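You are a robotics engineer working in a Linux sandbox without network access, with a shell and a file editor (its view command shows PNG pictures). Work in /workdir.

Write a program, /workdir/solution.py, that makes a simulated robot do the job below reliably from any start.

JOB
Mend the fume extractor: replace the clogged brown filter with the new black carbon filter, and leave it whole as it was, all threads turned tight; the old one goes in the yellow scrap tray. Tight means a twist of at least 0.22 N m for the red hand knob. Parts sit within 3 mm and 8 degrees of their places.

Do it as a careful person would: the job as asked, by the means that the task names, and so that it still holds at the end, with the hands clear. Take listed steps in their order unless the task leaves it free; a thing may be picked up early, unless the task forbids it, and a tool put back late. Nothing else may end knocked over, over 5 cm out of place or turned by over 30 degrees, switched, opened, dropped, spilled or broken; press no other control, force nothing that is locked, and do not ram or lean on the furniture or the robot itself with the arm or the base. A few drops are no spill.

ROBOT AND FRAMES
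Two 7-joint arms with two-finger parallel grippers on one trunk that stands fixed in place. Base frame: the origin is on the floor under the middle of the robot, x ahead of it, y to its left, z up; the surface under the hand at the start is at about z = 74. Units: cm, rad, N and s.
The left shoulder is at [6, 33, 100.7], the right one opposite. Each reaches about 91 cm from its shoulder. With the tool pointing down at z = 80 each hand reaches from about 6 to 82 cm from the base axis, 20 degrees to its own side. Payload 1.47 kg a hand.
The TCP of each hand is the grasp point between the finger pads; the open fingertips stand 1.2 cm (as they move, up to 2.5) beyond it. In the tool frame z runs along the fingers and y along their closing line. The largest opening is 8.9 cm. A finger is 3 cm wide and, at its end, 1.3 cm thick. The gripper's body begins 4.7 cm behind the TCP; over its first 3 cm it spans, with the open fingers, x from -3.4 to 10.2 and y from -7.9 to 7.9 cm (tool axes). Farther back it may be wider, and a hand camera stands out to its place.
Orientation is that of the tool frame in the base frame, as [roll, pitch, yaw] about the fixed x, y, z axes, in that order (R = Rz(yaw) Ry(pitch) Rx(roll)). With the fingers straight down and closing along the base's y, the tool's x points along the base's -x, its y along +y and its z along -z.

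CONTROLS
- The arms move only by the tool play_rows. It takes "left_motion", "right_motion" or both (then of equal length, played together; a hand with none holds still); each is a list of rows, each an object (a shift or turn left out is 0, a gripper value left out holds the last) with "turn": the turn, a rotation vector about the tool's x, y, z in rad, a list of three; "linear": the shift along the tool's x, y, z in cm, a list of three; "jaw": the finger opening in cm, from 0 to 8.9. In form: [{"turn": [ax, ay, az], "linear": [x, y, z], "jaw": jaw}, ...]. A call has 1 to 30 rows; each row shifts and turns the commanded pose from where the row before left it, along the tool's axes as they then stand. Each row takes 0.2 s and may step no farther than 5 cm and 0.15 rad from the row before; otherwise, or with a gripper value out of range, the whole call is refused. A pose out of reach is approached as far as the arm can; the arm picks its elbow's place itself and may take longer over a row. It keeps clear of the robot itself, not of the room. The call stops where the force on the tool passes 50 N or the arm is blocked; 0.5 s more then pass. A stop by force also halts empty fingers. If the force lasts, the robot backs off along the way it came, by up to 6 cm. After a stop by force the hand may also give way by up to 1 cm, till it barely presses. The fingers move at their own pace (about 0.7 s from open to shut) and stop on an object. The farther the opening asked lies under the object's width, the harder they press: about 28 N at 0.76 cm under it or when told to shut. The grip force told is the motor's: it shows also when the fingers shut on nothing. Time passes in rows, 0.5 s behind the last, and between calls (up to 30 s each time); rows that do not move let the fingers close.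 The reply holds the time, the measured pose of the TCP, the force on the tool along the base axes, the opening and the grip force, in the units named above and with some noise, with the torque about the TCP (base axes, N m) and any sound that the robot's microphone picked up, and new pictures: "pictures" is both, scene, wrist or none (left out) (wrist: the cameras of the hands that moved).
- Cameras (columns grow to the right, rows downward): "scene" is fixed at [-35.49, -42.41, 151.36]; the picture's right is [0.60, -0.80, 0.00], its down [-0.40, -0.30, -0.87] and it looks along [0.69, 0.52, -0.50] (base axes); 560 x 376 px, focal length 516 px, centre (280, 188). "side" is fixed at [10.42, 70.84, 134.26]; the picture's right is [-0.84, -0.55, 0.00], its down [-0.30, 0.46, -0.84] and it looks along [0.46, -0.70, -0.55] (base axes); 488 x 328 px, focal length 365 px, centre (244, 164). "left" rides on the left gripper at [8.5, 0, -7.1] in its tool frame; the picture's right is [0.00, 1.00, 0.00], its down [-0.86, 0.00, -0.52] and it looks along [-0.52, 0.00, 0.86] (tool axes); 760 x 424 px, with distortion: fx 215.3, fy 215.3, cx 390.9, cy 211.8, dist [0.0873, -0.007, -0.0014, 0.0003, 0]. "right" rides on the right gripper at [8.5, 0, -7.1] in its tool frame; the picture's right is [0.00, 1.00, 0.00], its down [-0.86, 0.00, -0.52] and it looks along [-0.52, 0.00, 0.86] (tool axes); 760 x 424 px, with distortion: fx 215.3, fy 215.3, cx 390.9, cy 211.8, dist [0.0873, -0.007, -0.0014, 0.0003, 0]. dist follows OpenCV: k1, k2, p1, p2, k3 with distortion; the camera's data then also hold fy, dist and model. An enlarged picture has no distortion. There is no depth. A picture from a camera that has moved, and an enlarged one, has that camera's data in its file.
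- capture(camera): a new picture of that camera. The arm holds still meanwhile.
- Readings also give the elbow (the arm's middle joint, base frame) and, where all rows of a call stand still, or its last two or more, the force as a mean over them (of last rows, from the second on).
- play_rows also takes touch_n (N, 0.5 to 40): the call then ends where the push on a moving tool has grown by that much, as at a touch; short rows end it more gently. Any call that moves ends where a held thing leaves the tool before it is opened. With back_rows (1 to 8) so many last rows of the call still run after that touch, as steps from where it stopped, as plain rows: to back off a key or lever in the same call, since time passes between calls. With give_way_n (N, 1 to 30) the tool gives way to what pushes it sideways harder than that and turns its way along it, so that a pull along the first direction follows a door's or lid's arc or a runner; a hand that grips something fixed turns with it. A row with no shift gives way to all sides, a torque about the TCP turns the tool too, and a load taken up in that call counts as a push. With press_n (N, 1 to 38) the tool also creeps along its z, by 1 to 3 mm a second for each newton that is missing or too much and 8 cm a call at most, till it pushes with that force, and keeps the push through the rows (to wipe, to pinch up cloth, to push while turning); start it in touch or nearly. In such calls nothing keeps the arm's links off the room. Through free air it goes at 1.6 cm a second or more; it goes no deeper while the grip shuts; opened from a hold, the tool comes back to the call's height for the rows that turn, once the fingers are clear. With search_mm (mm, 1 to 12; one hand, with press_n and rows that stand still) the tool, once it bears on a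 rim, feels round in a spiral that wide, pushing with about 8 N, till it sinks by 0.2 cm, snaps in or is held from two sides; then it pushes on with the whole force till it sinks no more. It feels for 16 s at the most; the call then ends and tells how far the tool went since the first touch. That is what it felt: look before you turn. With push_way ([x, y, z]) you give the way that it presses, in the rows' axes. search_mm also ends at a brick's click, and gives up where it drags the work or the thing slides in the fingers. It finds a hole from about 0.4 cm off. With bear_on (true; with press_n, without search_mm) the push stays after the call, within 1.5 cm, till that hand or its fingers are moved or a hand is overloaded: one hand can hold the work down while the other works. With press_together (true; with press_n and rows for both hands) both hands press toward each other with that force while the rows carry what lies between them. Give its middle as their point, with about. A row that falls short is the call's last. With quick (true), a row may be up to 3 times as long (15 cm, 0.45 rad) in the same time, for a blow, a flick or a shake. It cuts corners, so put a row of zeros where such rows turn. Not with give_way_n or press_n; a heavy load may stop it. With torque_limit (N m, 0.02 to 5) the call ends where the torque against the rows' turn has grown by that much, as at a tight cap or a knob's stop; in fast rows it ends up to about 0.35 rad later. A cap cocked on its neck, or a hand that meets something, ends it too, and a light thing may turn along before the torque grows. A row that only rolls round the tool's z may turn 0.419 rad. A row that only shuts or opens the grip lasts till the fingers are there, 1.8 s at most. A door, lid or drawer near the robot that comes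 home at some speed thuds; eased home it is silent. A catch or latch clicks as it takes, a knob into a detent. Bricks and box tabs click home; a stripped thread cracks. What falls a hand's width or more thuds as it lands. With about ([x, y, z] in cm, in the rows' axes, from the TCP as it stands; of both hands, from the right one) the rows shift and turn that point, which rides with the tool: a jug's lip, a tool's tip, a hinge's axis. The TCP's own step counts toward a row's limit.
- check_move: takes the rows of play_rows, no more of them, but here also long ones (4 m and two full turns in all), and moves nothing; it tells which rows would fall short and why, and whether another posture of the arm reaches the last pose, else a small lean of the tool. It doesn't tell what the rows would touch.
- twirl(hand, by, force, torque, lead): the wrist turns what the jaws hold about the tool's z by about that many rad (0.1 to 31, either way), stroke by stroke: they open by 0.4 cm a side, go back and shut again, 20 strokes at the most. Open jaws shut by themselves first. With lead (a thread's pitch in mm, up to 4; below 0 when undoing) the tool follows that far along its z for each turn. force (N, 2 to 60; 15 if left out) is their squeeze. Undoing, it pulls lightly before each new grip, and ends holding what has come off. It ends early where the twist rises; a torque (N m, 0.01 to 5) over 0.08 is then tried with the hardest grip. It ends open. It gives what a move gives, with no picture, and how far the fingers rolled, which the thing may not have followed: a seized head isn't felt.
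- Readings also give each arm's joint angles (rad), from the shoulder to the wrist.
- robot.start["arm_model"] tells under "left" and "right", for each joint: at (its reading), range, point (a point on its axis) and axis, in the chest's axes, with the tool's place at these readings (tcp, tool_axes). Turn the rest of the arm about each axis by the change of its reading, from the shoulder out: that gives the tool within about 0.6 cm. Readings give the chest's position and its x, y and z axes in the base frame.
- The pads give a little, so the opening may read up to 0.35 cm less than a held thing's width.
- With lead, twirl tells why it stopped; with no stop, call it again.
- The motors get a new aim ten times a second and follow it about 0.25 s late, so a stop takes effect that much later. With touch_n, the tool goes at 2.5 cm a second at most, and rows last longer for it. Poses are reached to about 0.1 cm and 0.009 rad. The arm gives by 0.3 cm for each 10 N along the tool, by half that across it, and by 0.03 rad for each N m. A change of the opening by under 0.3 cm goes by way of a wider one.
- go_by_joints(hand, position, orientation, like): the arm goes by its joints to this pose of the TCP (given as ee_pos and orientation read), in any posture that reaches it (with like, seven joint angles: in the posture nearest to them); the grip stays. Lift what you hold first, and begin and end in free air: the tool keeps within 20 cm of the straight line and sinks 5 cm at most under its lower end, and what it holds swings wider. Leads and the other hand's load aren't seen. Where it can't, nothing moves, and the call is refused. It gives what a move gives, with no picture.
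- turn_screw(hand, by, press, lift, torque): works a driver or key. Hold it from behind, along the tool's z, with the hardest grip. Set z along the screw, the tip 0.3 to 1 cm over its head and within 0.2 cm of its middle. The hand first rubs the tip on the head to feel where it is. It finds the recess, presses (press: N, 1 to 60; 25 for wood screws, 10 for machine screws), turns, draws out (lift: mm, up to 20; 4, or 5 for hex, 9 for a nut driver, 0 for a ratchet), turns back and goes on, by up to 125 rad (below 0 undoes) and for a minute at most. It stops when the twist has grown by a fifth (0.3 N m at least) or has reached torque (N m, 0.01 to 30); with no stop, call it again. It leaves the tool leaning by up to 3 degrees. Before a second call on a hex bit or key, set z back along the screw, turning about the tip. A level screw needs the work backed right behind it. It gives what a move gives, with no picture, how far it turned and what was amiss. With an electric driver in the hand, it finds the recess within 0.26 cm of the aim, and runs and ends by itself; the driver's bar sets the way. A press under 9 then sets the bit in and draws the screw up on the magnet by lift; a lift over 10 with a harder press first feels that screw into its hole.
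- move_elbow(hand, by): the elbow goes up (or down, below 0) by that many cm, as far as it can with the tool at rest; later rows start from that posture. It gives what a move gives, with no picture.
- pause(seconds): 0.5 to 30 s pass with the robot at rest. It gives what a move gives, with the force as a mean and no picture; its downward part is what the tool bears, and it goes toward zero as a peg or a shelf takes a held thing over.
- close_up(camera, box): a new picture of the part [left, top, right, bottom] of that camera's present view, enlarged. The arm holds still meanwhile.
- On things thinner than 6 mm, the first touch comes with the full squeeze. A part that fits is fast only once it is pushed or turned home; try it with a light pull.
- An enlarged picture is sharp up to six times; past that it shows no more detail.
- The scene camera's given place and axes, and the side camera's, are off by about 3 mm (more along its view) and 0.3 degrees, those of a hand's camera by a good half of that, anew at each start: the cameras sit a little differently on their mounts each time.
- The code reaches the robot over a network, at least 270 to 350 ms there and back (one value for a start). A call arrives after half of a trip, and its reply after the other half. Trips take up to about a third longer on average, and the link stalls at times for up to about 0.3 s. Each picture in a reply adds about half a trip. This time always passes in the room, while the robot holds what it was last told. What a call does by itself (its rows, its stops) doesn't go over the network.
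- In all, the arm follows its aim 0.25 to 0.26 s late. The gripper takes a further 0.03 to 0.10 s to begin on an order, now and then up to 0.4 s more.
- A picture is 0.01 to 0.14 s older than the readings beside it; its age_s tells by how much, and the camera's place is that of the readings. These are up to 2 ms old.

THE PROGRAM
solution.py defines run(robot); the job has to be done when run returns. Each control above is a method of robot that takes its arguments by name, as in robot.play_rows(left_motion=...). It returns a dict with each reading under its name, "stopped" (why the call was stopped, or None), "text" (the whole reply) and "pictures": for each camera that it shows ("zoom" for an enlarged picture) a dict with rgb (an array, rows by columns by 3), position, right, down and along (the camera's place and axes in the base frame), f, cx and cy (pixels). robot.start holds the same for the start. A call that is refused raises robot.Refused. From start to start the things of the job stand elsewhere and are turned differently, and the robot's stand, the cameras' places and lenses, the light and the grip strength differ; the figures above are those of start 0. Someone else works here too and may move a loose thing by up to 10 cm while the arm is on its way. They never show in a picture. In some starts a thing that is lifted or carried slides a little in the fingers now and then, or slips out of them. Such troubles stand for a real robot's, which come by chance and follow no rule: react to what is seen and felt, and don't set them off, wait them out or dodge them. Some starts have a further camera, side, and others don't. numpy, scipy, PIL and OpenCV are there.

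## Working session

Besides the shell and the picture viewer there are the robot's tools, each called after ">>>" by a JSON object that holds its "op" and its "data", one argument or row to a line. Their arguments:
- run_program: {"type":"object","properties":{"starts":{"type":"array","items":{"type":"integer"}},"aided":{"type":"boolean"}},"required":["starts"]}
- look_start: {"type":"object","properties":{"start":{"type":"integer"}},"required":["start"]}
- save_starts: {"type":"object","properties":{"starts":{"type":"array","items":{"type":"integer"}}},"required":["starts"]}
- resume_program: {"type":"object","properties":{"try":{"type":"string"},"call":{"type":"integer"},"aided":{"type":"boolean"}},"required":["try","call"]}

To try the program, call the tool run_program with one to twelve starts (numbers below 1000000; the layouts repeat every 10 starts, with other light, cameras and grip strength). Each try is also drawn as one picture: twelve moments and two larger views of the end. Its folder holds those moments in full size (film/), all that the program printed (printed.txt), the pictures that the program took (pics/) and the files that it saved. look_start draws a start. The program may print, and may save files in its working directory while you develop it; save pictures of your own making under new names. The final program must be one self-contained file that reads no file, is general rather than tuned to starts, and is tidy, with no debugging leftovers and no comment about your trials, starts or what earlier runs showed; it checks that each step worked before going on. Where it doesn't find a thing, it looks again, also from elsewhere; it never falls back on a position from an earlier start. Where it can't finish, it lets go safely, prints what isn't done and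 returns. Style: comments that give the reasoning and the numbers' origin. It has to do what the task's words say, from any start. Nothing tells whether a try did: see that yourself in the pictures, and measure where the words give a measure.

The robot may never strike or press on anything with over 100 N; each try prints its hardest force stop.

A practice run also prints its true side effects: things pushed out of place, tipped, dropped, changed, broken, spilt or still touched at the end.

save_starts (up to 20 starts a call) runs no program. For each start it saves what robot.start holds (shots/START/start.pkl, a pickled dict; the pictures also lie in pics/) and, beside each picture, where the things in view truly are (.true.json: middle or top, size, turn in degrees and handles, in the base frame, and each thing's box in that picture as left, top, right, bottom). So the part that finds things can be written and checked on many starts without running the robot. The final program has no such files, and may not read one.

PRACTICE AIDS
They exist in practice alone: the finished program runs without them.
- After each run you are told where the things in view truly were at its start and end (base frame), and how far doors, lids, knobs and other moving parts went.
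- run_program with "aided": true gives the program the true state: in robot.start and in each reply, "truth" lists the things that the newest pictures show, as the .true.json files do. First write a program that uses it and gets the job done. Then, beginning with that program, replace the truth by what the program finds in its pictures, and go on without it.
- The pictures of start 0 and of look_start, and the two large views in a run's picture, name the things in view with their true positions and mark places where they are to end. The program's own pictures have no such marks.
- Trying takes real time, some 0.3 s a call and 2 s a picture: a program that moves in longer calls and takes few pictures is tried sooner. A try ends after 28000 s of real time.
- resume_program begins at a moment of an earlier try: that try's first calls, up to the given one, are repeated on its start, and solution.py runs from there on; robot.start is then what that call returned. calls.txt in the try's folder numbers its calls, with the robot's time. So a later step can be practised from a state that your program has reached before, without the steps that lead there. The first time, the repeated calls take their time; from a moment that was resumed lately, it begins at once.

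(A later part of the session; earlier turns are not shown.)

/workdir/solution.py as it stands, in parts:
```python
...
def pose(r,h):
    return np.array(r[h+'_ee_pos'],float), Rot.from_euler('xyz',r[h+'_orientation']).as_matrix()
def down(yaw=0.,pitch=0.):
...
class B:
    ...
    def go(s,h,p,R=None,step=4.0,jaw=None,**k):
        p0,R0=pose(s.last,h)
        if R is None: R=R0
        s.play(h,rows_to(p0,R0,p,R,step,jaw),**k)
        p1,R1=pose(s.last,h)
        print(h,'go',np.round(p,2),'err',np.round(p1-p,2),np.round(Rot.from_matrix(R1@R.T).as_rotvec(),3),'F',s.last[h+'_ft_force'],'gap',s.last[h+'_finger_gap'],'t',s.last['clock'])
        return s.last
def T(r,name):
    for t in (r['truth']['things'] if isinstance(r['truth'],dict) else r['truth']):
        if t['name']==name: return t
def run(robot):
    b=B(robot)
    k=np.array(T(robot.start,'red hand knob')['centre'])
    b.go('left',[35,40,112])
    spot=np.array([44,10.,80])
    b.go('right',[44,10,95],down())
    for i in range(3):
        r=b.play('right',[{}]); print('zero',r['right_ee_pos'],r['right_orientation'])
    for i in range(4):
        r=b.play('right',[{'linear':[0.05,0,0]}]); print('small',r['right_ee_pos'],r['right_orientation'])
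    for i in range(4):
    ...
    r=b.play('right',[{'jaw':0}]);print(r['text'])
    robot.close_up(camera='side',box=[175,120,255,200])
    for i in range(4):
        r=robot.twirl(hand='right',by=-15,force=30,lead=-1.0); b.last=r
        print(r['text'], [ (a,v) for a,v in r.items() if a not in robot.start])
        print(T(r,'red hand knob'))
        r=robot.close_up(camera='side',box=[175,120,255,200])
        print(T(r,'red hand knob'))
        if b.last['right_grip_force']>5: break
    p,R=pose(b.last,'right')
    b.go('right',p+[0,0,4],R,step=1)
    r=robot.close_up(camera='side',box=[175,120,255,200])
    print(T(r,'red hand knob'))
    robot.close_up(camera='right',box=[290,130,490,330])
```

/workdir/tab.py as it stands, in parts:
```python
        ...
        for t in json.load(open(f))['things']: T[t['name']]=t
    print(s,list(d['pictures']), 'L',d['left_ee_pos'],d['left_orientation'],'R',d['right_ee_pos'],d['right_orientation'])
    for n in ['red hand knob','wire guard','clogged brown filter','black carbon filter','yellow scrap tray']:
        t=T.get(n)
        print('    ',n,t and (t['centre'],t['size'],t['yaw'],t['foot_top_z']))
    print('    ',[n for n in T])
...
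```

View /workdir/m.png

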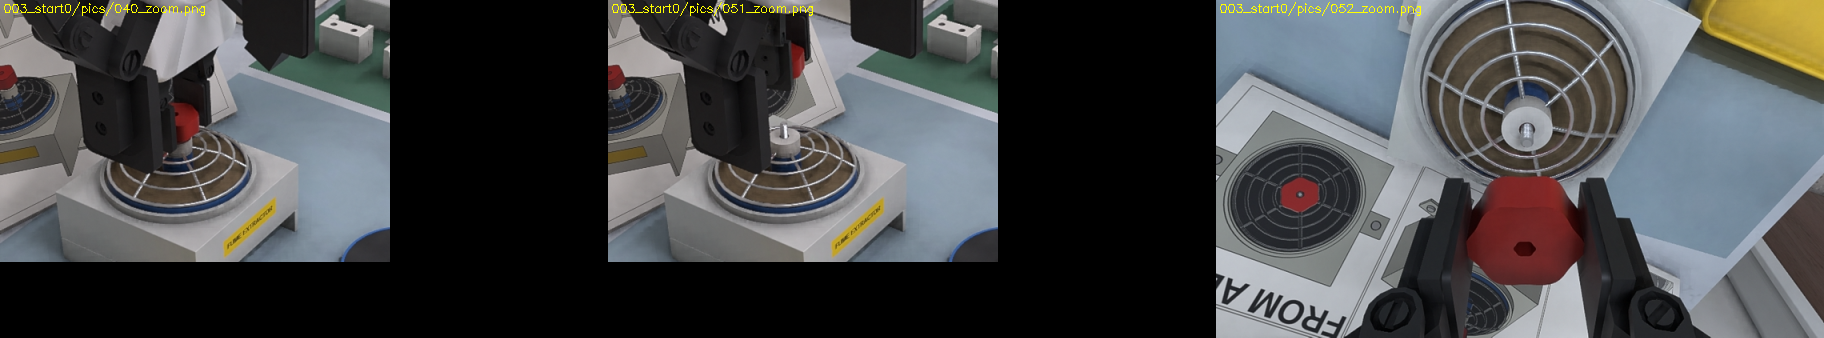

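```bash
cd /workdir; cat > aided.py <<'E'
import numpy as np, cv2, pickle
from scipy.spatial.transform import Rotation as Rot
def down(yaw=0.,pitch=0.):
    return (Rot.from_euler('z',yaw)*Rot.from_euler('y',-pitch)).as_matrix()@np.diag([-1.,1,-1])
def rows_to(p0,R0,p1,R1,step=4.0,jaw=None):
    rv=Rot.from_matrix(R0.T@R1).as_rotvec(); d=np.array(p1)-p0
    n=max(1,int(np.ceil(max(np.linalg.norm(d)/step,np.linalg.norm(rv)/0.14))))
    rows=[];R=R0
    for i in range(n):
        row={'linear':(R.T@d/n).tolist(),'turn':(rv/n).tolist()}
        if jaw is not None: row['jaw']=jaw
        rows.append(row); R=R@Rot.from_rotvec(rv/n).as_matrix()
    return rows
K,G,O,N,Y='red hand knob','wire guard','clogged brown filter','black carbon filter','yellow scrap tray'
class B:
    def __init__(s,robot):
        s.r=robot; s.last=robot.start; s.T={}; s.upd(robot.start); s.log=[]
    def upd(s,r):
        for t in r.get('truth',[]): s.T[t['name']]=t
    def pose(s,h=None):
        h=h or s.h
        return np.array(s.last[h+'_ee_pos'],float), Rot.from_euler('xyz',s.last[h+'_orientation']).as_matrix()
    def st(s,tag):
        r=s.last;h=s.h
        extra={a:v for a,v in r.items() if a not in s.r.start and not a.startswith(('left','right'))}
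        print(f"{r['clock']:6.1f} {tag:14s}",r[h+'_ee_pos'],r[h+'_orientation'],'F',r.get(h+'_mean force',r[h+'_ft_force']),'M',r[h+'_torque'],'gap',r[h+'_finger_gap'],r[h+'_grip_force'],'j4,7',r[h+'_joint angles'][3],r[h+'_joint angles'][6],extra or '',r['stopped'] or '')
    def play(s,rows,h=None,tag='play',**k):
        h=h or s.h
        for i in range(0,len(rows),30):
            s.last=s.r.play_rows(**{h+'_motion':rows[i:i+30]},**k); s.upd(s.last)
            if s.last['stopped']: break
        if tag or s.last['stopped']: s.st(tag)
        return s.last
    def go(s,p,R=None,step=4.0,jaw=None,h=None,tag='',**k):
        p0,R0=s.pose(h)
        return s.play(rows_to(p0,R0,p,R0 if R is None else R,step,jaw),h,tag,**k)
    def settle(s,p,R,tol=0.06,**k):
        s.go(p,R,**k)
        for i in range(5):
            e=s.pose()[0]-p
            if np.linalg.norm(e[:2])<tol and abs(e[2])<0.1: break
            s.go(p,R)
        s.st(f'settle {i}')
    def look(s,tag,box=None):
        r=s.r.capture(camera=s.h) if box is None else s.r.close_up(camera=s.h,box=box)
        s.upd(r); pic=list(r['pictures'].values())[0]
        s.log.append(dict(tag=tag,pic=pic,pose=s.pose(),gap=s.last[s.h+'_finger_gap'],T=dict(s.T),hand=s.h))
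    def c(s,n): return np.array(s.T[n]['centre'],float)
    def show(s,n):
        t=s.T[n]; print('      ',n,t['centre'],t['yaw'],t['tilt'],t['foot_top_z'])
ZB=[270,110,510,310]
HB=[250,130,530,350]
def run(robot):
    b=B(robot)
    try: job(b,robot)
    finally: pickle.dump(b.log,open('log.pkl','wb'))
def job(b,robot):
    S=b.c(K)[:2]
    b.h=h='left' if S[1]>1 else 'right'; sg=1 if h=='left' else -1
    b.go([30,-sg*45,112],h='right' if h=='left' else 'left')
    R=down(sg*0.2)
    P=lambda xy,z:np.array([xy[0],xy[1],z])
    def overview(tag):
        b.go(P(b.pose()[0],100)); b.go(P(S+[-12,0],104),R); b.look(tag)
    b.go(P(S+[-12,0],104),R); b.look('over0')
    for yaw in (0.2,1.7,3.1,1.7,0.2):
        b.go(P(S,92.5),down(sg*yaw),tag='cal'); b.look('cal',ZB)
    b.go(P(S+[-4,0],92.5),down(sg*.2,0.35),tag='cal'); b.look('cal',ZB)
    b.go(P(S,98),R,tag='cal'); b.look('cal',ZB)
    b.settle(P(S,87.2),R,jaw=6)
    b.play([{'jaw':0}])
    b.look('knob_seated_held',HB)
    for i in range(4):
        b.last=robot.twirl(hand=h,by=-31,force=30,lead=-1.0); b.upd(b.last); b.st('undo')
        if b.last[h+'_grip_force']>5: break
    def spot(rad,others):
        best=None
        for x in np.arange(-21+rad,8-rad):
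            for y in np.arange(-23+rad,7-rad):
                q=S+[x,y]
                d=[np.linalg.norm(np.maximum(np.abs([x,y])-[7,8.5],0))]+[np.linalg.norm(q-b.c(n)[:2])-r for n,r in others]
                sc=min(min(d)-rad,4)-0.01*np.hypot(x,y)
                if best is None or sc>best[0]: best=(sc,q)
        return best[1]
    def lower(z,n=3,tag='lower'):
        p,Rc=b.pose()
        return b.go(P(p,z),step=0.3,touch_n=n,tag=tag)
    def put(name,xy,ztcp):
        b.go(P(xy,b.pose()[0][2]),R,tag='carry'); b.look('carry '+name); b.show(name)
        b.go(P(xy,ztcp+1.0),R,tag='down'); lower(ztcp-0.5)
        b.play([{'jaw':5.5}],tag='open'); b.go(P(xy,ztcp+5),R); b.look('put '+name,ZB); b.show(name)
        b.go(P(xy,93),R)
    def pick(name,tip,lift):
        b.go(P(b.pose()[0],93),R); b.look('pre '+name)
        b.go(P(b.c(name),93),R); b.look('high '+name)
        top=b.T[name]['foot_top_z'][1]
        b.go(P(b.c(name),top+6),R,jaw=5.5); b.look('above '+name,ZB); b.show(name)
        xy=b.c(name)[:2]
        b.settle(P(xy,top-tip+2.5),R)
        b.play([{'jaw':0}],tag='grip'); b.look('grip '+name,HB)
        b.go(P(xy,top-tip+2.5+lift),R,step=1,tag='lift'); b.look('held '+name,HB); b.show(name)
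    def fit(name,tip,h_,seat):
        z=86.2+h_-tip+2.5
        b.go(P(b.pose()[0],z),R,tag='up'); b.settle(P(S,z),R); b.look('hover '+name,HB); b.look('hoverfull '+name); b.show(name)
        lower(seat+h_-tip+2.5-0.4); b.look('low '+name,HB); b.show(name)
    b.go(P(b.pose()[0],90),step=1,tag='lift'); b.go(P(S,90),R); b.look('held '+K,HB); b.show(K)
    top=b.T[K]['foot_top_z'][0]
    put(K,spot(2.5,[(N,5.5)]),74+90-top)
    pick(G,0.85,5)
    put(G,spot(6,[(N,5.5),(K,2)]),74+2.95-0.85+2.5)
    pick(O,1.3,6)
    put(O,b.c(Y)[:2],74.4+2.6-1.3+2.5)
    b.go(P(S,91),R); b.look('bare',ZB)
    overview('over1')
    pick(N,1.3,2)
    fit(N,1.3,2.6,80.6); b.play([{'jaw':5.5}],tag='open')
    pick(G,0.85,2)
    fit(G,0.85,2.95,81.55); b.play([{'jaw':5.5}],tag='open')
    pick(K,1.7,2)
    fit(K,1.7,2.0,85.0)
    for i in range(4):
        b.last=robot.twirl(hand=h,by=31,force=30,lead=1.0,torque=0.35); b.upd(b.last); b.st('do'); b.look('screw',HB); b.show(K); b.show(G)
        if b.last['stopped']: break
    print([l for l in b.last['text'].split('\n') if not l.startswith(('left','right','chest'))])
    b.go(P(S,93)); b.go(P(S,93),R); b.look('end',ZB); overview('over2')
E
cp aided.py solution.py
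```

```text
(no output)
```

>>> {"op": "run_program", "data": {
  "starts": [5],
  "aided": true
}}

```text
start 5: the program ran to its end; ended at 384 s after 183 calls; force stops 0; side effects: none; picture: runs/004_start5/film.png
truly, at the start (base frame, cm): black carbon filter middle [52.7, 1.2, 75.3], turned 111.0 degrees; wire guard middle [65.5, 11.0, 83.0], turned -90.0 degrees; red hand knob middle [65.5, 11.0, 85.5], turned -90.0 degrees; clogged brown filter middle [65.5, 11.0, 81.9], turned -90.0 degrees; fume scrap top [51.5, 27.5, 74.4], turned -90.0 degrees; yellow scrap tray middle [51.5, 27.5, 75.5], turned -90.0 degrees; brown probe block middle [44.7, -20.5, 75.2], turned -84.0 degrees; brown probe block middle [44.7, -25.3, 75.2], turned -90.0 degrees; white end stop middle [63.0, -23.0, 75.6], turned -90.0 degrees; brown probe block middle [44.7, -30.1, 75.2], turned -83.0 degrees; clear press plate middle [53.5, -30.0, 75.6], turned -90.0 degrees
truly, at the end (base frame, cm): black carbon filter middle [52.7, 1.2, 75.3], turned 111.0 degrees; wire guard middle [65.5, 11.1, 83.0], turned -60.0 degrees; red hand knob middle [63.6, 26.5, 75.0], turned -155.0 degrees; clogged brown filter middle [65.5, 11.0, 81.9], turned -90.0 degrees; fume scrap top [51.5, 27.5, 74.4], turned -90.0 degrees; yellow scrap tray middle [51.5, 27.5, 75.5], turned -90.0 degrees; leaflet middle [85.2, 5.3, 87.3], turned -96.0 degrees; brown probe block middle [44.7, -44.5, 75.2], turned -92.0 degrees; brown probe block middle [44.7, -39.7, 75.2], turned -89.0 degrees; brown probe block middle [44.7, -34.9, 75.2], turned -96.0 degrees; brown probe block middle [44.7, -30.1, 75.2], turned -83.0 degrees; sample strip middle [53.5, -51.5, 75.5], turned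 -90.0 degrees; brown probe block middle [44.7, -25.3, 75.2], turned -90.0 degrees
.2, 84.72] [-2.973, 0.058, 2.833] F [-0.17, 0.09, 0.11] M [-0.01, 0.01, -0.01] gap 0.0 22.7 j4,7 1.817 3.072  
 332.7 lift           [61.14, 16.27, 84.82] [-2.973, 0.058, 2.833] F [0.0, 0.4, -0.5] M [0.01, 0.03, -0.03] gap 0.0 22.4 j4,7 1.81 3.07  
       wire guard [65.5, 11.1, 83.0] -60.0 0 [81.5, 84.5]
 334.5 up             [61.09, 16.34, 84.85] [-2.966, 0.063, 2.838] F [0.7, 1.5, -0.4] M [-0.02, -0.03, 0.02] gap 0.0 22.6 j4,7 1.82 3.067  
 341.2 settle 4       [61.35, 16.41, 85.36] [-2.95, 0.059, 2.862] F [0.3, -0.1, -0.6] M [0.04, 0.02, -0.03] gap 0.0 22.6 j4,7 1.805 3.058  
       wire guard [65.5, 11.1, 83.0] -60.0 0 [81.5, 84.5]
 343.9 lower          [61.38, 16.41, 85.76] [-2.95, 0.059, 2.862] F [-0.5, -0.3, 1.2] M [0.0, -0.05, -0.03] gap 0.0 23.0 j4,7 1.801 3.06  
       wire guard [65.5, 11.1, 83.0] -60.0 0 [81.5, 84.5]
 346.1 open           [61.37, 16.41, 85.75] [-2.95, 0.059, 2.862] F [0.07, 0.05, 0.13] M [0.02, -0.02, 0.02] gap 5.54 0.1 j4,7 1.801 3.06  
       red hand knob [63.6, 26.5, 75.0] -155.0 0 [74.0, 76.0]
 358.1 settle 4       [61.8, 20.38, 83.95] [-2.951, 0.056, 2.969] F [0.6, -0.2, 0.3] M [-0.03, 0.0, -0.01] gap 5.54 0.0 j4,7 1.848 3.074  
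 359.7 grip           [61.8, 20.37, 83.95] [-2.951, 0.057, 2.969] F [-0.15, 0.04, 0.05] M [0.02, 0.04, 0.0] gap 0.0 20.5 j4,7 1.848 3.074  
 361.4 lift           [61.84, 20.69, 83.74] [-2.953, 0.049, 2.978] F [-0.2, 0.9, 0.2] M [0.03, -0.01, 0.02] gap 0.0 21.0 j4,7 1.841 3.065  
       red hand knob [63.6, 26.5, 75.0] -155.0 0 [74.0, 76.0]
 363.0 up             [61.87, 20.76, 83.83] [-2.953, 0.049, 2.978] F [0.5, -0.2, 0.6] M [0.01, 0.0, -0.01] gap 0.0 21.2 j4,7 1.84 3.063  
 369.6 settle 4       [62.07, 20.44, 84.31] [-2.934, 0.052, 2.995] F [-0.6, 0.1, -0.3] M [0.03, 0.01, -0.02] gap 0.0 21.3 j4,7 1.834 3.068  
       red hand knob [63.6, 26.5, 75.0] -155.0 0 [74.0, 76.0]
 373.8 lower          [61.96, 20.37, 87.35] [-2.932, 0.059, 2.997] F [0.2, 0.0, -0.3] M [-0.02, -0.01, 0.01] gap 0.0 20.9 j4,7 1.82 3.077  
       red hand knob [63.6, 26.5, 75.0] -155.0 0 [74.0, 76.0]
 376.8 do             [62.0, 20.48, 87.33] [-2.932, 0.059, 2.997] F [0.16, 0.04, 0.19] M [0.0, -0.01, 0.0] gap 0.0 20.2 j4,7 1.82 3.077 {'fingers rolled': 0.0, 'strokes': 0} the jaws are shut, and hold nothing
       red hand knob [63.6, 26.5, 75.0] -155.0 0 [74.0, 76.0]
       wire guard [65.5, 11.1, 83.0] -60.0 0 [81.5, 84.5]
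['clock: 376.8', 'fingers rolled: 0.0', 'strokes: 0', 'stopped: the jaws are shut, and hold nothing']
```

```bash
cd /workdir; d=$(ls -d runs/* | tail -1); cat $d/printed.txt | cut -c1-260; ls $d
```

```text
   8.7 cal            [65.61, 10.96, 92.67] [-3.142, -0.002, -2.941] F [-0.1, -0.8, 1.1] M [0.05, -0.02, 0.0] gap 8.88 0.2 j4,7 1.265 -2.231  
  12.4 cal            [65.43, 11.1, 92.37] [-3.14, 0.002, -1.442] F [0.4, 1.2, -1.8] M [-0.04, 0.02, 0.02] gap 8.88 0.1 j4,7 1.299 -0.777  
  16.2 cal            [65.56, 10.94, 92.51] [3.14, -0.002, -0.042] F [-0.2, 0.0, 0.3] M [0.0, 0.0, -0.02] gap 8.88 0.1 j4,7 1.292 0.611  
  19.7 cal            [65.41, 10.95, 92.53] [3.136, -0.003, -1.445] F [0.3, -0.6, 0.0] M [-0.01, -0.01, -0.01] gap 8.88 0.0 j4,7 1.272 -0.709  
  23.4 cal            [65.6, 11.1, 92.47] [3.138, 0.005, -2.941] F [0.2, 0.1, 0.2] M [-0.03, 0.03, 0.02] gap 8.88 0.0 j4,7 1.262 -2.136  
  25.5 cal            [61.44, 11.05, 92.49] [-3.14, 0.349, -2.941] F [0.1, 0.7, -0.6] M [-0.04, 0.01, -0.01] gap 8.88 0.0 j4,7 1.827 -1.824  
  27.8 cal            [65.54, 10.99, 98.04] [-3.14, 0.0, -2.943] F [-0.7, -0.2, 0.3] M [0.01, 0.02, 0.02] gap 8.88 0.0 j4,7 1.127 -2.18  
  34.8 settle 4       [65.5, 11.01, 87.16] [-3.14, 0.002, -2.943] F [-0.3, -0.4, -0.5] M [0.01, 0.02, -0.01] gap 5.99 0.0 j4,7 1.344 -2.11  
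  36.2 play           [65.5, 10.99, 87.17] [-3.14, 0.002, -2.943] F [0.2, -0.2, 0.33] M [-0.03, 0.01, -0.02] gap 3.52 28.0 j4,7 1.344 -2.11  
 104.5 undo           [65.5, 10.99, 87.48] [-3.138, 0.004, 2.121] F [-0.1, -0.18, -0.16] M [0.03, -0.01, 0.0] gap 5.21 0.2 j4,7 1.356 2.868 {'fingers rolled': -17.628, 'strokes': 6} 
 179.3 undo           [65.5, 10.98, 87.85] [3.128, 0.002, 2.124] F [0.08, -0.09, -0.15] M [-0.02, 0.01, -0.01] gap 5.21 0.0 j4,7 1.365 2.892 {'fingers rolled': -15.708, 'strokes': 6} 
 210.9 undo           [65.51, 10.99, 88.53] [3.14, -0.007, 1.951] F [0.6, -0.4, -0.7] M [0.0, -0.03, 0.02] gap 3.48 28.0 j4,7 1.333 2.717 {'fingers rolled': -6.109, 'strokes': 3} it has come off its thread and is still held
 212.2 lift           [65.46, 10.97, 90.05] [3.14, -0.007, 1.951] F [0.8, -0.4, -1.2] M [0.02, 0.05, -0.01] gap 3.48 27.8 j4,7 1.312 2.709  
       red hand knob [65.5, 11.2, 88.0] 38.0 1 [87.0, 89.1]
 216.2 carry          [65.21, 11.32, 89.91] [-3.136, 0.0, 2.483] F [-0.3, -0.2, -0.1] M [0.02, -0.03, -0.02] gap 3.48 27.5 j4,7 1.37 3.068  
       red hand knob [65.2, 11.3, 88.0] 39.0 1 [87.0, 89.1]
 218.0 down           [65.03, 11.5, 89.77] [-3.128, 0.002, 2.493] F [0.3, 0.0, -0.1] M [-0.01, 0.01, 0.02] gap 3.48 28.3 j4,7 1.391 3.056  
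 220.0 lower          [65.0, 11.51, 88.61] [-3.128, 0.004, 2.493] F [0.1, 0.4, -0.5] M [-0.01, 0.01, -0.05] gap 3.48 27.7 j4,7 1.41 3.063 {'stopped in row 6 (left hand)': "the force on the tool changed by as much as was asked; the commanded pose now lies on th
 221.3 open           [65.0, 11.51, 88.6] [-3.128, 0.002, 2.493] F [0.0, 0.19, -0.04] M [0.03, -0.01, -0.01] gap 5.54 0.0 j4,7 1.408 3.065  
       red hand knob [63.6, 26.5, 75.0] -155.0 0 [74.0, 76.0]
       wire guard [65.5, 11.0, 83.0] -90.0 0 [81.5, 84.5]
 236.2 settle 4       [64.65, 12.34, 88.7] [-3.098, 0.018, 2.559] F [-0.3, 0.0, 0.4] M [-0.03, -0.03, 0.02] gap 5.54 0.1 j4,7 1.463 3.068  
 237.7 grip           [64.64, 12.34, 88.72] [-3.098, 0.018, 2.559] F [0.35, 0.27, -0.18] M [-0.03, 0.02, -0.03] gap 0.0 17.9 j4,7 1.463 3.068  
 239.4 lift           [64.65, 12.45, 88.73] [-3.098, 0.018, 2.559] F [-0.8, -0.1, -0.5] M [0.01, -0.04, -0.01] gap 0.0 17.5 j4,7 1.463 3.067  
       wire guard [65.5, 11.0, 83.0] -90.0 0 [81.5, 84.5]
 241.2 carry          [64.63, 12.41, 88.75] [-3.09, 0.019, 2.567] F [0.3, 0.5, -0.5] M [-0.02, -0.03, 0.0] gap 0.0 17.8 j4,7 1.463 3.07  
       wire guard [65.5, 11.0, 83.0] -90.0 0 [81.5, 84.5]
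 243.0 down           [64.63, 12.41, 88.75] [-3.09, 0.019, 2.567] F [-0.3, 0.4, -0.1] M [-0.02, 0.02, 0.0] gap 0.0 18.0 j4,7 1.463 3.07  
 244.9 lower          [64.63, 12.44, 88.05] [-3.09, 0.019, 2.567] F [-0.5, 0.4, 1.0] M [0.01, 0.0, -0.01] gap 0.0 18.0 j4,7 1.471 3.074 {'stopped in row 4 (left hand)': "the force on the tool changed by as much as was asked; the commanded pose now lies on the 
 246.4 open           [64.61, 12.35, 88.08] [-3.091, 0.019, 2.569] F [0.23, 0.19, 0.33] M [0.02, -0.04, -0.03] gap 5.47 0.0 j4,7 1.473 3.077  
       wire guard [65.5, 11.0, 83.0] -90.0 0 [81.5, 84.5]
       clogged brown filter [65.5, 11.0, 81.9] -90.0 0 [80.6, 83.2]
 261.1 settle 4       [64.56, 12.91, 88.01] [-3.056, 0.039, 2.613] F [-0.4, 0.3, 0.2] M [0.01, -0.03, -0.03] gap 5.47 0.1 j4,7 1.511 3.056  
 262.6 grip           [64.58, 12.92, 88.04] [-3.056, 0.039, 2.613] F [-0.2, -0.26, 0.21] M [0.01, -0.01, 0.04] gap 0.02 22.9 j4,7 1.511 3.056  
 264.4 lift           [64.57, 12.92, 88.04] [-3.056, 0.039, 2.613] F [-0.1, 0.5, -0.2] M [0.01, -0.01, 0.04] gap 0.02 22.3 j4,7 1.511 3.056  
       clogged brown filter [65.5, 11.0, 81.9] -90.0 0 [80.6, 83.2]
 266.1 carry          [63.77, 13.95, 88.06] [-3.056, 0.039, 2.647] F [0.2, 0.2, 0.1] M [0.0, -0.02, 0.01] gap 0.02 22.4 j4,7 1.576 3.061  
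       clogged brown filter [65.5, 11.0, 81.9] -90.0 0 [80.6, 83.2]
 267.8 down           [63.12, 14.83, 87.69] [-3.047, 0.032, 2.682] F [-0.2, 0.8, -0.7] M [-0.06, 0.02, 0.0] gap 0.02 22.7 j4,7 1.62 3.06  
 270.8 lower          [63.17, 14.93, 85.18] [-3.047, 0.038, 2.683] F [-0.6, 0.2, 1.0] M [0.01, 0.02, 0.02] gap 0.02 22.9 j4,7 1.655 3.067 {'stopped in row 11 (left hand)': "the force on the tool changed by as much as was asked; the commanded pose now lies on t
 272.2 open           [63.12, 14.98, 85.12] [-3.047, 0.038, 2.683] F [0.04, 0.25, 0.59] M [0.01, 0.01, 0.0] gap 5.43 0.1 j4,7 1.658 3.067  
       clogged brown filter [65.5, 11.0, 81.9] -90.0 0 [80.6, 83.2]
       black carbon filter [52.7, 1.2, 75.3] 111.0 0 [74.0, 76.6]
 291.7 settle 4       [60.68, 15.87, 97.83] [-3.012, 0.051, 2.775] F [0.4, 0.6, -0.3] M [0.01, 0.01, 0.01] gap 5.43 0.1 j4,7 1.623 3.061  
 293.2 grip           [60.68, 15.85, 97.83] [-3.012, 0.051, 2.775] F [0.03, -0.07, 0.17] M [0.02, 0.01, 0.02] gap 0.04 20.2 j4,7 1.623 3.061  
 295.0 lift           [60.56, 15.8, 97.6] [-3.012, 0.051, 2.774] F [0.6, -0.4, -1.1] M [0.01, -0.01, 0.02] gap 0.04 20.4 j4,7 1.634 3.063  
       black carbon filter [52.7, 1.2, 75.3] 111.0 0 [74.0, 76.6]
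 296.8 up             [60.57, 15.79, 97.49] [-3.012, 0.05, 2.775] F [0.3, -1.0, -0.3] M [-0.03, -0.01, 0.0] gap 0.04 20.3 j4,7 1.635 3.063  
 303.6 settle 4       [60.73, 16.08, 96.88] [-2.997, 0.06, 2.798] F [0.2, 0.1, -0.4] M [0.02, -0.01, 0.0] gap 0.04 20.5 j4,7 1.658 3.067  
       black carbon filter [52.7, 1.2, 75.3] 111.0 0 [74.0, 76.6]
 315.4 lower          [60.66, 15.96, 84.25] [-2.997, 0.06, 2.798] F [-0.5, 0.0, 0.6] M [0.03, 0.0, 0.01] gap 0.04 20.8 j4,7 1.833 3.081 {'stopped in row 13 (left hand)': "the force on the tool changed by as much as was asked; the commanded pose now lies on the
       black carbon filter [52.7, 1.2, 75.3] 111.0 0 [74.0, 76.6]
 317.5 open           [60.67, 15.97, 84.24] [-2.988, 0.059, 2.789] F [-0.11, 0.0, 0.45] M [-0.03, 0.0, -0.01] gap 5.52 0.0 j4,7 1.829 3.065  
       wire guard [65.5, 11.1, 83.0] -59.0 0 [81.5, 84.5]
 329.2 settle 4       [61.0, 16.2, 84.73] [-2.972, 0.057, 2.826] F [-0.2, -0.2, -0.5] M [0.0, 0.01, 0.01] gap 5.52 0.1 j4,7 1.815 3.065  
 330.9 grip           [60.99, 16.2, 84.72] [-2.973, 0.058, 2.833] F [-0.17, 0.09, 0.11] M [-0.01, 0.01, -0.01] gap 0.0 22.7 j4,7 1.817 3.072  
 332.7 lift           [61.14, 16.27, 84.82] [-2.973, 0.058, 2.833] F [0.0, 0.4, -0.5] M [0.01, 0.03, -0.03] gap 0.0 22.4 j4,7 1.81 3.07  
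       wire guard [65.5, 11.1, 83.0] -60.0 0 [81.5, 84.5]
 334.5 up             [61.09, 16.34, 84.85] [-2.966, 0.063, 2.838] F [0.7, 1.5, -0.4] M [-0.02, -0.03, 0.02] gap 0.0 22.6 j4,7 1.82 3.067  
 341.2 settle 4       [61.35, 16.41, 85.36] [-2.95, 0.059, 2.862] F [0.3, -0.1, -0.6] M [0.04, 0.02, -0.03] gap 0.0 22.6 j4,7 1.805 3.058  
       wire guard [65.5, 11.1, 83.0] -60.0 0 [81.5, 84.5]
 343.9 lower          [61.38, 16.41, 85.76] [-2.95, 0.059, 2.862] F [-0.5, -0.3, 1.2] M [0.0, -0.05, -0.03] gap 0.0 23.0 j4,7 1.801 3.06  
       wire guard [65.5, 11.1, 83.0] -60.0 0 [81.5, 84.5]
 346.1 open           [61.37, 16.41, 85.75] [-2.95, 0.059, 2.862] F [0.07, 0.05, 0.13] M [0.02, -0.02, 0.02] gap 5.54 0.1 j4,7 1.801 3.06  
       red hand knob [63.6, 26.5, 75.0] -155.0 0 [74.0, 76.0]
 358.1 settle 4       [61.8, 20.38, 83.95] [-2.951, 0.056, 2.969] F [0.6, -0.2, 0.3] M [-0.03, 0.0, -0.01] gap 5.54 0.0 j4,7 1.848 3.074  
 359.7 grip           [61.8, 20.37, 83.95] [-2.951, 0.057, 2.969] F [-0.15, 0.04, 0.05] M [0.02, 0.04, 0.0] gap 0.0 20.5 j4,7 1.848 3.074  
 361.4 lift           [61.84, 20.69, 83.74] [-2.953, 0.049, 2.978] F [-0.2, 0.9, 0.2] M [0.03, -0.01, 0.02] gap 0.0 21.0 j4,7 1.841 3.065  
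       red hand knob [63.6, 26.5, 75.0] -155.0 0 [74.0, 76.0]
 363.0 up             [61.87, 20.76, 83.83] [-2.953, 0.049, 2.978] F [0.5, -0.2, 0.6] M [0.01, 0.0, -0.01] gap 0.0 21.2 j4,7 1.84 3.063  
 369.6 settle 4       [62.07, 20.44, 84.31] [-2.934, 0.052, 2.995] F [-0.6, 0.1, -0.3] M [0.03, 0.01, -0.02] gap 0.0 21.3 j4,7 1.834 3.068  
       red hand knob [63.6, 26.5, 75.0] -155.0 0 [74.0, 76.0]
 373.8 lower          [61.96, 20.37, 87.35] [-2.932, 0.059, 2.997] F [0.2, 0.0, -0.3] M [-0.02, -0.01, 0.01] gap 0.0 20.9 j4,7 1.82 3.077  
       red hand knob [63.6, 26.5, 75.0] -155.0 0 [74.0, 76.0]
 376.8 do             [62.0, 20.48, 87.33] [-2.932, 0.059, 2.997] F [0.16, 0.04, 0.19] M [0.0, -0.01, 0.0] gap 0.0 20.2 j4,7 1.82 3.077 {'fingers rolled': 0.0, 'strokes': 0} the jaws are shut, and hold nothing
       red hand knob [63.6, 26.5, 75.0] -155.0 0 [74.0, 76.0]
       wire guard [65.5, 11.1, 83.0] -60.0 0 [81.5, 84.5]
['clock: 376.8', 'fingers rolled: 0.0', 'strokes: 0', 'stopped: the jaws are shut, and hold nothing']
calls.txt
film
film.png
log.pkl
pics
printed.txt
solution.py
```

```bash
cd /workdir; python3 - <<'E'
s=open('aided.py').read()
s=s.replace('''        p0,R0=s.pose(h)
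        return s.play(rows_to(p0,R0,p,R0 if R is None else R,step,jaw),h,tag,**k)
''','''        p0,R0=s.pose(h); h=h or s.h
        if R is None: R=R0
        rv=Rot.from_matrix(R0.T@R).as_rotvec()
        j7=s.last[h+'_joint angles'][6]; sgn=-1 if h=='left' else 1
        if abs(j7+sgn*rv[2])>3.1 and abs(rv[2])>0.5:
            a=rv[2]-np.sign(rv[2])*2*np.pi; n=int(np.ceil(abs(a)/0.3))
            s.play([{'turn':[0,0,a/n]}]*n,h,'unwind'); p0,R0=s.pose(h)
        s.play(rows_to(p0,R0,p,R,step,jaw),h,tag,**k)
        if not k and np.linalg.norm(s.pose(h)[0]-p)>1: s.st('SHORT'); raise SystemError('short')
        return s.last
''')
s=s.replace("r[h+'_joint angles'][6],extra or '',r['stopped'] or '')","r[h+'_joint angles'][6],(r['stopped'] or '')[:90])")
open('aided.py','w').write(s)
E
cp aided.py solution.py
```

```text
(no output)
```

>>> {"op": "run_program", "data": {
  "starts": [5,4],
  "aided": true
}}

```text
start 5: the program crashed; ended at 252 s after 48 calls; force stops 0; side effects: fume guard is still touched; picture: runs/005_start5/film.png
truly, at the start (base frame, cm): black carbon filter middle [52.7, 1.2, 75.3], turned 111.0 degrees; wire guard middle [65.5, 11.0, 83.0], turned -90.0 degrees; red hand knob middle [65.5, 11.0, 85.5], turned -90.0 degrees; clogged brown filter middle [65.5, 11.0, 81.9], turned -90.0 degrees; fume scrap top [51.5, 27.5, 74.4], turned -90.0 degrees; yellow scrap tray middle [51.5, 27.5, 75.5], turned -90.0 degrees; brown probe block middle [44.7, -20.5, 75.2], turned -84.0 degrees; brown probe block middle [44.7, -25.3, 75.2], turned -90.0 degrees; white end stop middle [63.0, -23.0, 75.6], turned -90.0 degrees; brown probe block middle [44.7, -30.1, 75.2], turned -83.0 degrees; clear press plate middle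 [53.5, -30.0, 75.6], turned -90.0 degrees
truly, at the end (base frame, cm): black carbon filter middle [52.7, 1.2, 75.3], turned 111.0 degrees; wire guard middle [65.5, 1.8, 87.9], turned -93.0 degrees; red hand knob middle [52.1, 13.5, 75.0], turned 87.0 degrees; clogged brown filter middle [65.5, 11.0, 81.9], turned -90.0 degrees; fume scrap top [51.5, 27.5, 74.4], turned -90.0 degrees; leaflet middle [85.2, 5.3, 87.3], turned -96.0 degrees; white end stop middle [63.0, -23.0, 75.6], turned -90.0 degrees; white end stop middle [71.2, -24.0, 75.6], turned 90.0 degrees; yellow scrap tray middle [51.5, 27.5, 75.5], turned -90.0 degrees; brown probe block middle [44.7, -20.5, 75.2], turned -84.0 degrees; clear press plate middle [53.5, -30.0, 75.6], turned -90.0 degrees; brown probe block middle [44.7, -25.3, 75.2], turned -90.0 degrees; brown probe block middle [44.7, -44.5, 75.2], turned -92.0 degrees; brown probe block middle [44.7, -39.7, 75.2], turned -89.0 degrees; brown probe block middle [44.7, -34.9, 75.2], turned -96.0 degrees; brown probe block middle [44.7, -30.1, 75.2], turned -83.0 degrees
.2] 88.0 0 [87.2, 89.3]
 228.9 carry          [52.0, 13.53, 90.05] [3.136, -0.003, -2.941] F [0.2, 0.3, 0.5] M [-0.02, 0.05, -0.01] gap 3.48 28.0 j4,7 1.929 -1.787 
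       red hand knob [52.0, 13.5, 88.6] 87.0 0 [87.6, 89.6]
 231.4 down           [52.05, 13.38, 77.74] [3.14, 0.0, -2.941] F [-0.1, 1.0, -1.0] M [0.04, -0.03, 0.01] gap 3.48 28.1 j4,7 2.011 -1.738 
 233.7 lower          [52.02, 13.49, 76.47] [3.14, 0.0, -2.94] F [-0.9, 0.6, -0.1] M [-0.01, 0.01, 0.01] gap 3.48 27.7 j4,7 2.012 -1.735 stopped in row 5 (left hand): the force on the tool changed by as much as was asked; the c
 234.9 open           [52.02, 13.49, 76.47] [3.14, 0.0, -2.94] F [-0.11, 0.12, 0.2] M [0.03, -0.01, -0.02] gap 5.48 0.1 j4,7 2.012 -1.735 
       red hand knob [52.1, 13.5, 75.0] 87.0 0 [74.0, 76.0]
       wire guard [65.5, 11.0, 83.0] -90.0 0 [81.5, 84.5]
 245.7 settle 0       [65.53, 11.0, 86.07] [-3.136, 0.002, -2.948] F [-0.4, 0.2, 0.6] M [-0.01, 0.0, -0.01] gap 5.48 0.0 j4,7 1.337 -2.044 
 247.2 grip           [65.51, 10.89, 86.17] [-3.136, 0.002, -2.95] F [0.03, 0.42, 1.18] M [0.03, 0.0, -0.01] gap 2.37 28.0 j4,7 1.339 -2.042 
 249.7 lift           [65.47, 11.08, 91.04] [3.135, -0.001, -2.941] F [0.6, -0.3, -0.5] M [-0.02, 0.03, -0.01] gap 2.32 28.4 j4,7 1.26 -2.063 
       wire guard [65.5, 11.1, 87.9] -93.0 1 [86.3, 89.4]
 251.8 carry          [65.56, 1.88, 91.1] [-3.141, 0.002, -2.934] F [-0.4, 0.6, -1.0] M [-0.01, 0.02, -0.03] gap 2.32 28.2 j4,7 0.981 -2.023 
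 251.8 SHORT          [65.56, 1.88, 91.1] [-3.141, 0.002, -2.934] F [-0.4, 0.6, -1.0] M [-0.01, 0.02, -0.03] gap 2.32 28.2 j4,7 0.981 -2.023 
Traceback (most recent call last):
  File "solution.py", line 63, in run
    try: job(b,robot)
         ~~~^^^^^^^^^
  File "solution.py", line 118, in job
    put(G,spot(6,[(N,5.5),(K,2)]),74+2.95-0.85+2.5)
    ~~~^^^^^^^^^^^^^^^^^^^^^^^^^^^^^^^^^^^^^^^^^^^^
  File "solution.py", line 97, in put
    b.go(P(xy,b.pose()[0][2]),R,tag='carry'); b.look('carry '+name); b.show(name)
    ~~~~^^^^^^^^^^^^^^^^^^^^^^^^^^^^^^^^^^^^
  File "solution.py", line 43, in go
    if not k and np.linalg.norm(s.pose(h)[0]-p)>1: s.st('SHORT'); raise SystemError('short')
                                                                  ^^^^^^^^^^^^^^^^^^^^^^^^^^
SystemError: short

start 4: the program ran to its end; ended at 527 s after 159 calls; force stops 0; side effects: none; picture: runs/005_start4/film.png
truly, at the start (base frame, cm): black carbon filter middle [55.6, -19.8, 75.3], turned 151.0 degrees; wire guard middle [65.5, -4.0, 83.0], turned -90.0 degrees; red hand knob middle [65.5, -4.0, 85.5], turned -90.0 degrees; clogged brown filter middle [65.5, -4.0, 81.9], turned -90.0 degrees; fume scrap top [51.5, 12.5, 74.4], turned -90.0 degrees; yellow scrap tray middle [51.5, 12.5, 75.5], turned -90.0 degrees; brown probe block middle [44.7, -35.5, 75.2], turned -84.0 degrees
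truly, at the end (base frame, cm): black carbon filter middle [65.5, -4.0, 81.9], turned 151.0 degrees; wire guard middle [65.6, -4.1, 83.0], turned -85.0 degrees; red hand knob middle [65.5, -4.0, 85.4], turned -133.0 degrees; clogged brown filter middle [51.5, 12.5, 75.7], turned -90.0 degrees; fume scrap top [51.5, 12.5, 74.4], turned -90.0 degrees; yellow scrap tray middle [51.5, 12.5, 75.5], turned -90.0 degrees; leaflet middle [86.6, -7.7, 87.3], turned -101.0 degrees; brown probe block middle [44.7, -35.5, 75.2], turned -84.0 degrees
8] [3.141, 0.001, 2.939] F [-0.2, -1.0, 0.4] M [0.01, 0.02, 0.0] gap 2.3 27.7 j4,7 1.211 -2.3 stopped in row 15 (right hand): the force on the tool changed by as much as was asked; the
       wire guard [65.6, -4.0, 83.4] -86.0 2 [81.7, 85.1]
 341.0 open           [65.48, -3.99, 86.85] [3.14, 0.001, 2.939] F [-0.22, 0.03, -0.4] M [-0.02, 0.0, 0.01] gap 5.51 0.0 j4,7 1.21 -2.3 
       red hand knob [52.0, -4.5, 75.0] -88.0 0 [74.0, 76.0]
 347.8 settle 0       [51.97, -4.51, 76.75] [-3.141, 0.001, 2.948] F [-0.3, 0.0, -0.9] M [-0.01, 0.02, 0.02] gap 5.51 0.0 j4,7 1.937 -2.115 
 349.2 grip           [51.96, -4.61, 76.74] [-3.141, 0.001, 2.946] F [0.14, 0.23, -0.24] M [0.0, 0.0, -0.02] gap 3.5 28.4 j4,7 1.939 -2.115 
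 351.0 lift           [52.09, -4.39, 78.82] [-3.141, 0.001, 2.946] F [-0.5, 0.7, 0.0] M [0.0, 0.01, 0.01] gap 3.5 27.6 j4,7 1.929 -2.131 
       red hand knob [52.1, -4.4, 77.1] -87.0 1 [76.1, 78.1]
 352.8 up             [52.0, -4.42, 88.94] [-3.14, 0.0, 2.938] F [-0.2, 0.2, -0.6] M [0.02, 0.04, 0.0] gap 3.5 28.2 j4,7 1.861 -2.208 
 356.4 settle 2       [65.52, -3.98, 88.98] [3.136, -0.005, 2.937] F [0.5, -0.3, -0.1] M [0.03, 0.02, -0.01] gap 3.5 28.1 j4,7 1.168 -2.307 
       red hand knob [65.5, -4.0, 87.3] -87.0 1 [86.2, 88.3]
 359.4 lower          [65.46, -4.01, 87.76] [3.135, -0.005, 2.937] F [-0.7, -0.1, 0.7] M [0.05, 0.02, 0.01] gap 3.5 28.1 j4,7 1.196 -2.304 stopped in row 6 (right hand): the force on the tool changed by as much as was asked; the 
       red hand knob [65.5, -4.0, 86.1] -87.0 0 [85.1, 87.1]
 427.1 do             [65.51, -3.98, 87.52] [-3.142, 0.002, -2.472] F [0.05, -0.08, -0.24] M [0.03, 0.0, -0.01] gap 5.21 0.1 j4,7 1.204 2.78 
       red hand knob [65.5, -4.0, 85.7] 142.0 0 [84.7, 86.7]
       wire guard [65.6, -4.1, 83.0] -85.0 0 [81.5, 84.5]
 491.4 do             [65.47, -4.03, 87.28] [3.138, 0.007, -2.479] F [-0.4, 0.08, -0.08] M [0.0, 0.0, 0.0] gap 5.21 0.0 j4,7 1.218 2.786 
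       red hand knob [65.5, -4.0, 85.5] -38.0 0 [84.5, 86.5]
       wire guard [65.6, -4.1, 83.0] -85.0 0 [81.5, 84.5]
 516.6 do             [65.49, -4.01, 87.31] [3.14, 0.003, 0.038] F [0.0, -0.12, 0.05] M [-0.05, -0.01, -0.02] gap 5.21 0.1 j4,7 1.201 0.442 the twist at the wrist rose to the torque asked for
       red hand knob [65.5, -4.0, 85.4] -133.0 0 [84.4, 86.4]
       wire guard [65.6, -4.1, 83.0] -85.0 0 [81.5, 84.5]
['clock: 516.6', 'fingers rolled: 1.501', 'strokes: 3', 'stopped: the twist at the wrist rose to the torque asked for']
```

```bash
cd /workdir; ls runs; d=$(ls -d runs/*start5 | tail -1); tail -n +10 $d/printed.txt | cut -c1-200
```

```text
002_start0
003_start0
004_start5
005_start4
005_start5
  96.3 undo           [65.49, 10.99, 87.44] [3.133, 0.014, 2.129] F [-0.16, -0.2, 0.07] M [-0.01, 0.0, -0.01] gap 5.19 0.0 j4,7 1.386 2.875 
 158.8 undo           [65.43, 11.06, 87.63] [3.135, 0.007, 2.143] F [0.08, 0.02, 0.14] M [-0.02, 0.01, -0.02] gap 5.19 0.1 j4,7 1.372 2.906 
 219.6 undo           [65.44, 10.96, 88.38] [3.135, 0.005, 1.982] F [-0.2, -0.5, -0.9] M [-0.01, 0.03, -0.01] gap 3.48 28.1 j4,7 1.356 2.749 it has come off its thread and is still held
 220.9 lift           [65.5, 10.89, 89.98] [3.135, 0.005, 1.982] F [-0.7, 0.5, 0.7] M [-0.01, -0.01, 0.01] gap 3.48 27.9 j4,7 1.33 2.738 
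 225.3 unwind         [65.44, 10.98, 89.95] [-3.142, 0.006, -2.936] F [-0.8, -0.9, -1.5] M [0.03, 0.0, 0.02] gap 3.48 27.9 j4,7 1.293 -2.04 
       red hand knob [65.6, 11.0, 88.2] 88.0 0 [87.2, 89.3]
 228.9 carry          [52.0, 13.53, 90.05] [3.136, -0.003, -2.941] F [0.2, 0.3, 0.5] M [-0.02, 0.05, -0.01] gap 3.48 28.0 j4,7 1.929 -1.787 
       red hand knob [52.0, 13.5, 88.6] 87.0 0 [87.6, 89.6]
 231.4 down           [52.05, 13.38, 77.74] [3.14, 0.0, -2.941] F [-0.1, 1.0, -1.0] M [0.04, -0.03, 0.01] gap 3.48 28.1 j4,7 2.011 -1.738 
 233.7 lower          [52.02, 13.49, 76.47] [3.14, 0.0, -2.94] F [-0.9, 0.6, -0.1] M [-0.01, 0.01, 0.01] gap 3.48 27.7 j4,7 2.012 -1.735 stopped in row 5 (left hand): the force on the tool changed by 
 234.9 open           [52.02, 13.49, 76.47] [3.14, 0.0, -2.94] F [-0.11, 0.12, 0.2] M [0.03, -0.01, -0.02] gap 5.48 0.1 j4,7 2.012 -1.735 
       red hand knob [52.1, 13.5, 75.0] 87.0 0 [74.0, 76.0]
       wire guard [65.5, 11.0, 83.0] -90.0 0 [81.5, 84.5]
 245.7 settle 0       [65.53, 11.0, 86.07] [-3.136, 0.002, -2.948] F [-0.4, 0.2, 0.6] M [-0.01, 0.0, -0.01] gap 5.48 0.0 j4,7 1.337 -2.044 
 247.2 grip           [65.51, 10.89, 86.17] [-3.136, 0.002, -2.95] F [0.03, 0.42, 1.18] M [0.03, 0.0, -0.01] gap 2.37 28.0 j4,7 1.339 -2.042 
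 249.7 lift           [65.47, 11.08, 91.04] [3.135, -0.001, -2.941] F [0.6, -0.3, -0.5] M [-0.02, 0.03, -0.01] gap 2.32 28.4 j4,7 1.26 -2.063 
       wire guard [65.5, 11.1, 87.9] -93.0 1 [86.3, 89.4]
 251.8 carry          [65.56, 1.88, 91.1] [-3.141, 0.002, -2.934] F [-0.4, 0.6, -1.0] M [-0.01, 0.02, -0.03] gap 2.32 28.2 j4,7 0.981 -2.023 
 251.8 SHORT          [65.56, 1.88, 91.1] [-3.141, 0.002, -2.934] F [-0.4, 0.6, -1.0] M [-0.01, 0.02, -0.03] gap 2.32 28.2 j4,7 0.981 -2.023 
Traceback (most recent call last):
  File "solution.py", line 63, in run
    try: job(b,robot)
         ~~~^^^^^^^^^
  File "solution.py", line 118, in job
    put(G,spot(6,[(N,5.5),(K,2)]),74+2.95-0.85+2.5)
    ~~~^^^^^^^^^^^^^^^^^^^^^^^^^^^^^^^^^^^^^^^^^^^^
  File "solution.py", line 97, in put
    b.go(P(xy,b.pose()[0][2]),R,tag='carry'); b.look('carry '+name); b.show(name)
    ~~~~^^^^^^^^^^^^^^^^^^^^^^^^^^^^^^^^^^^^
  File "solution.py", line 43, in go
    if not k and np.linalg.norm(s.pose(h)[0]-p)>1: s.st('SHORT'); raise SystemError('short')
                                                                  ^^^^^^^^^^^^^^^^^^^^^^^^^^
SystemError: short
```

```bash
cd /workdir; sed '/^ZB=/,$d' aided.py > lib1.py; cat lib1.py > solution.py; cat >> solution.py <<'E'
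def run(robot):
    b=B(robot)
    S=b.c(K)[:2]
    for h,sg in (('left',1),('right',-1)):
        b.h=h
        b.go([30,-sg*45,112],down(),h='right' if h=='left' else 'left')
        R=down(sg*0.2)
        b.go([50,sg*10,100],R)
        print(h,b.last[h+'_joint angles'],b.last[h+'_elbow'])
        p0,R0=b.pose()
        for z in (92,):
          for x in (35,45,55,65,70):
            line=''
            for y in (35,20,10,0,-5,-10,-15,-20,-30):
                r=robot.check_move(**{h+'_motion':[{'linear':(R0.T@(np.array([x,sg*y,z])-p0)).tolist()}]})
                t=r['text']
                if (x,y) in ((65,-5),(35,35),(70,-30),(35,-30)): print(x,y,t,[k for k in r if k not in robot.start])
                line+=' '+('ok' if 'short' not in t or 'no row' in t else 'XX')
            print(h,z,x,line)
        p0,R0=b.pose()
        b.play(rows_to(p0,R0,np.array([65.5,sg*11,95]),R)); print(b.last[h+'_joint angles'],b.last[h+'_elbow'])
        p0,R0=b.pose()
        b.play(rows_to(p0,R0,np.array([66.5,-sg*3,95]),R)); print(b.last[h+'_joint angles'],b.last[h+'_elbow'],b.last['text'][-300:])
        b.play([{}]*3)
        b.go([50,sg*10,105],R)
E
```

```text
(no output)
```

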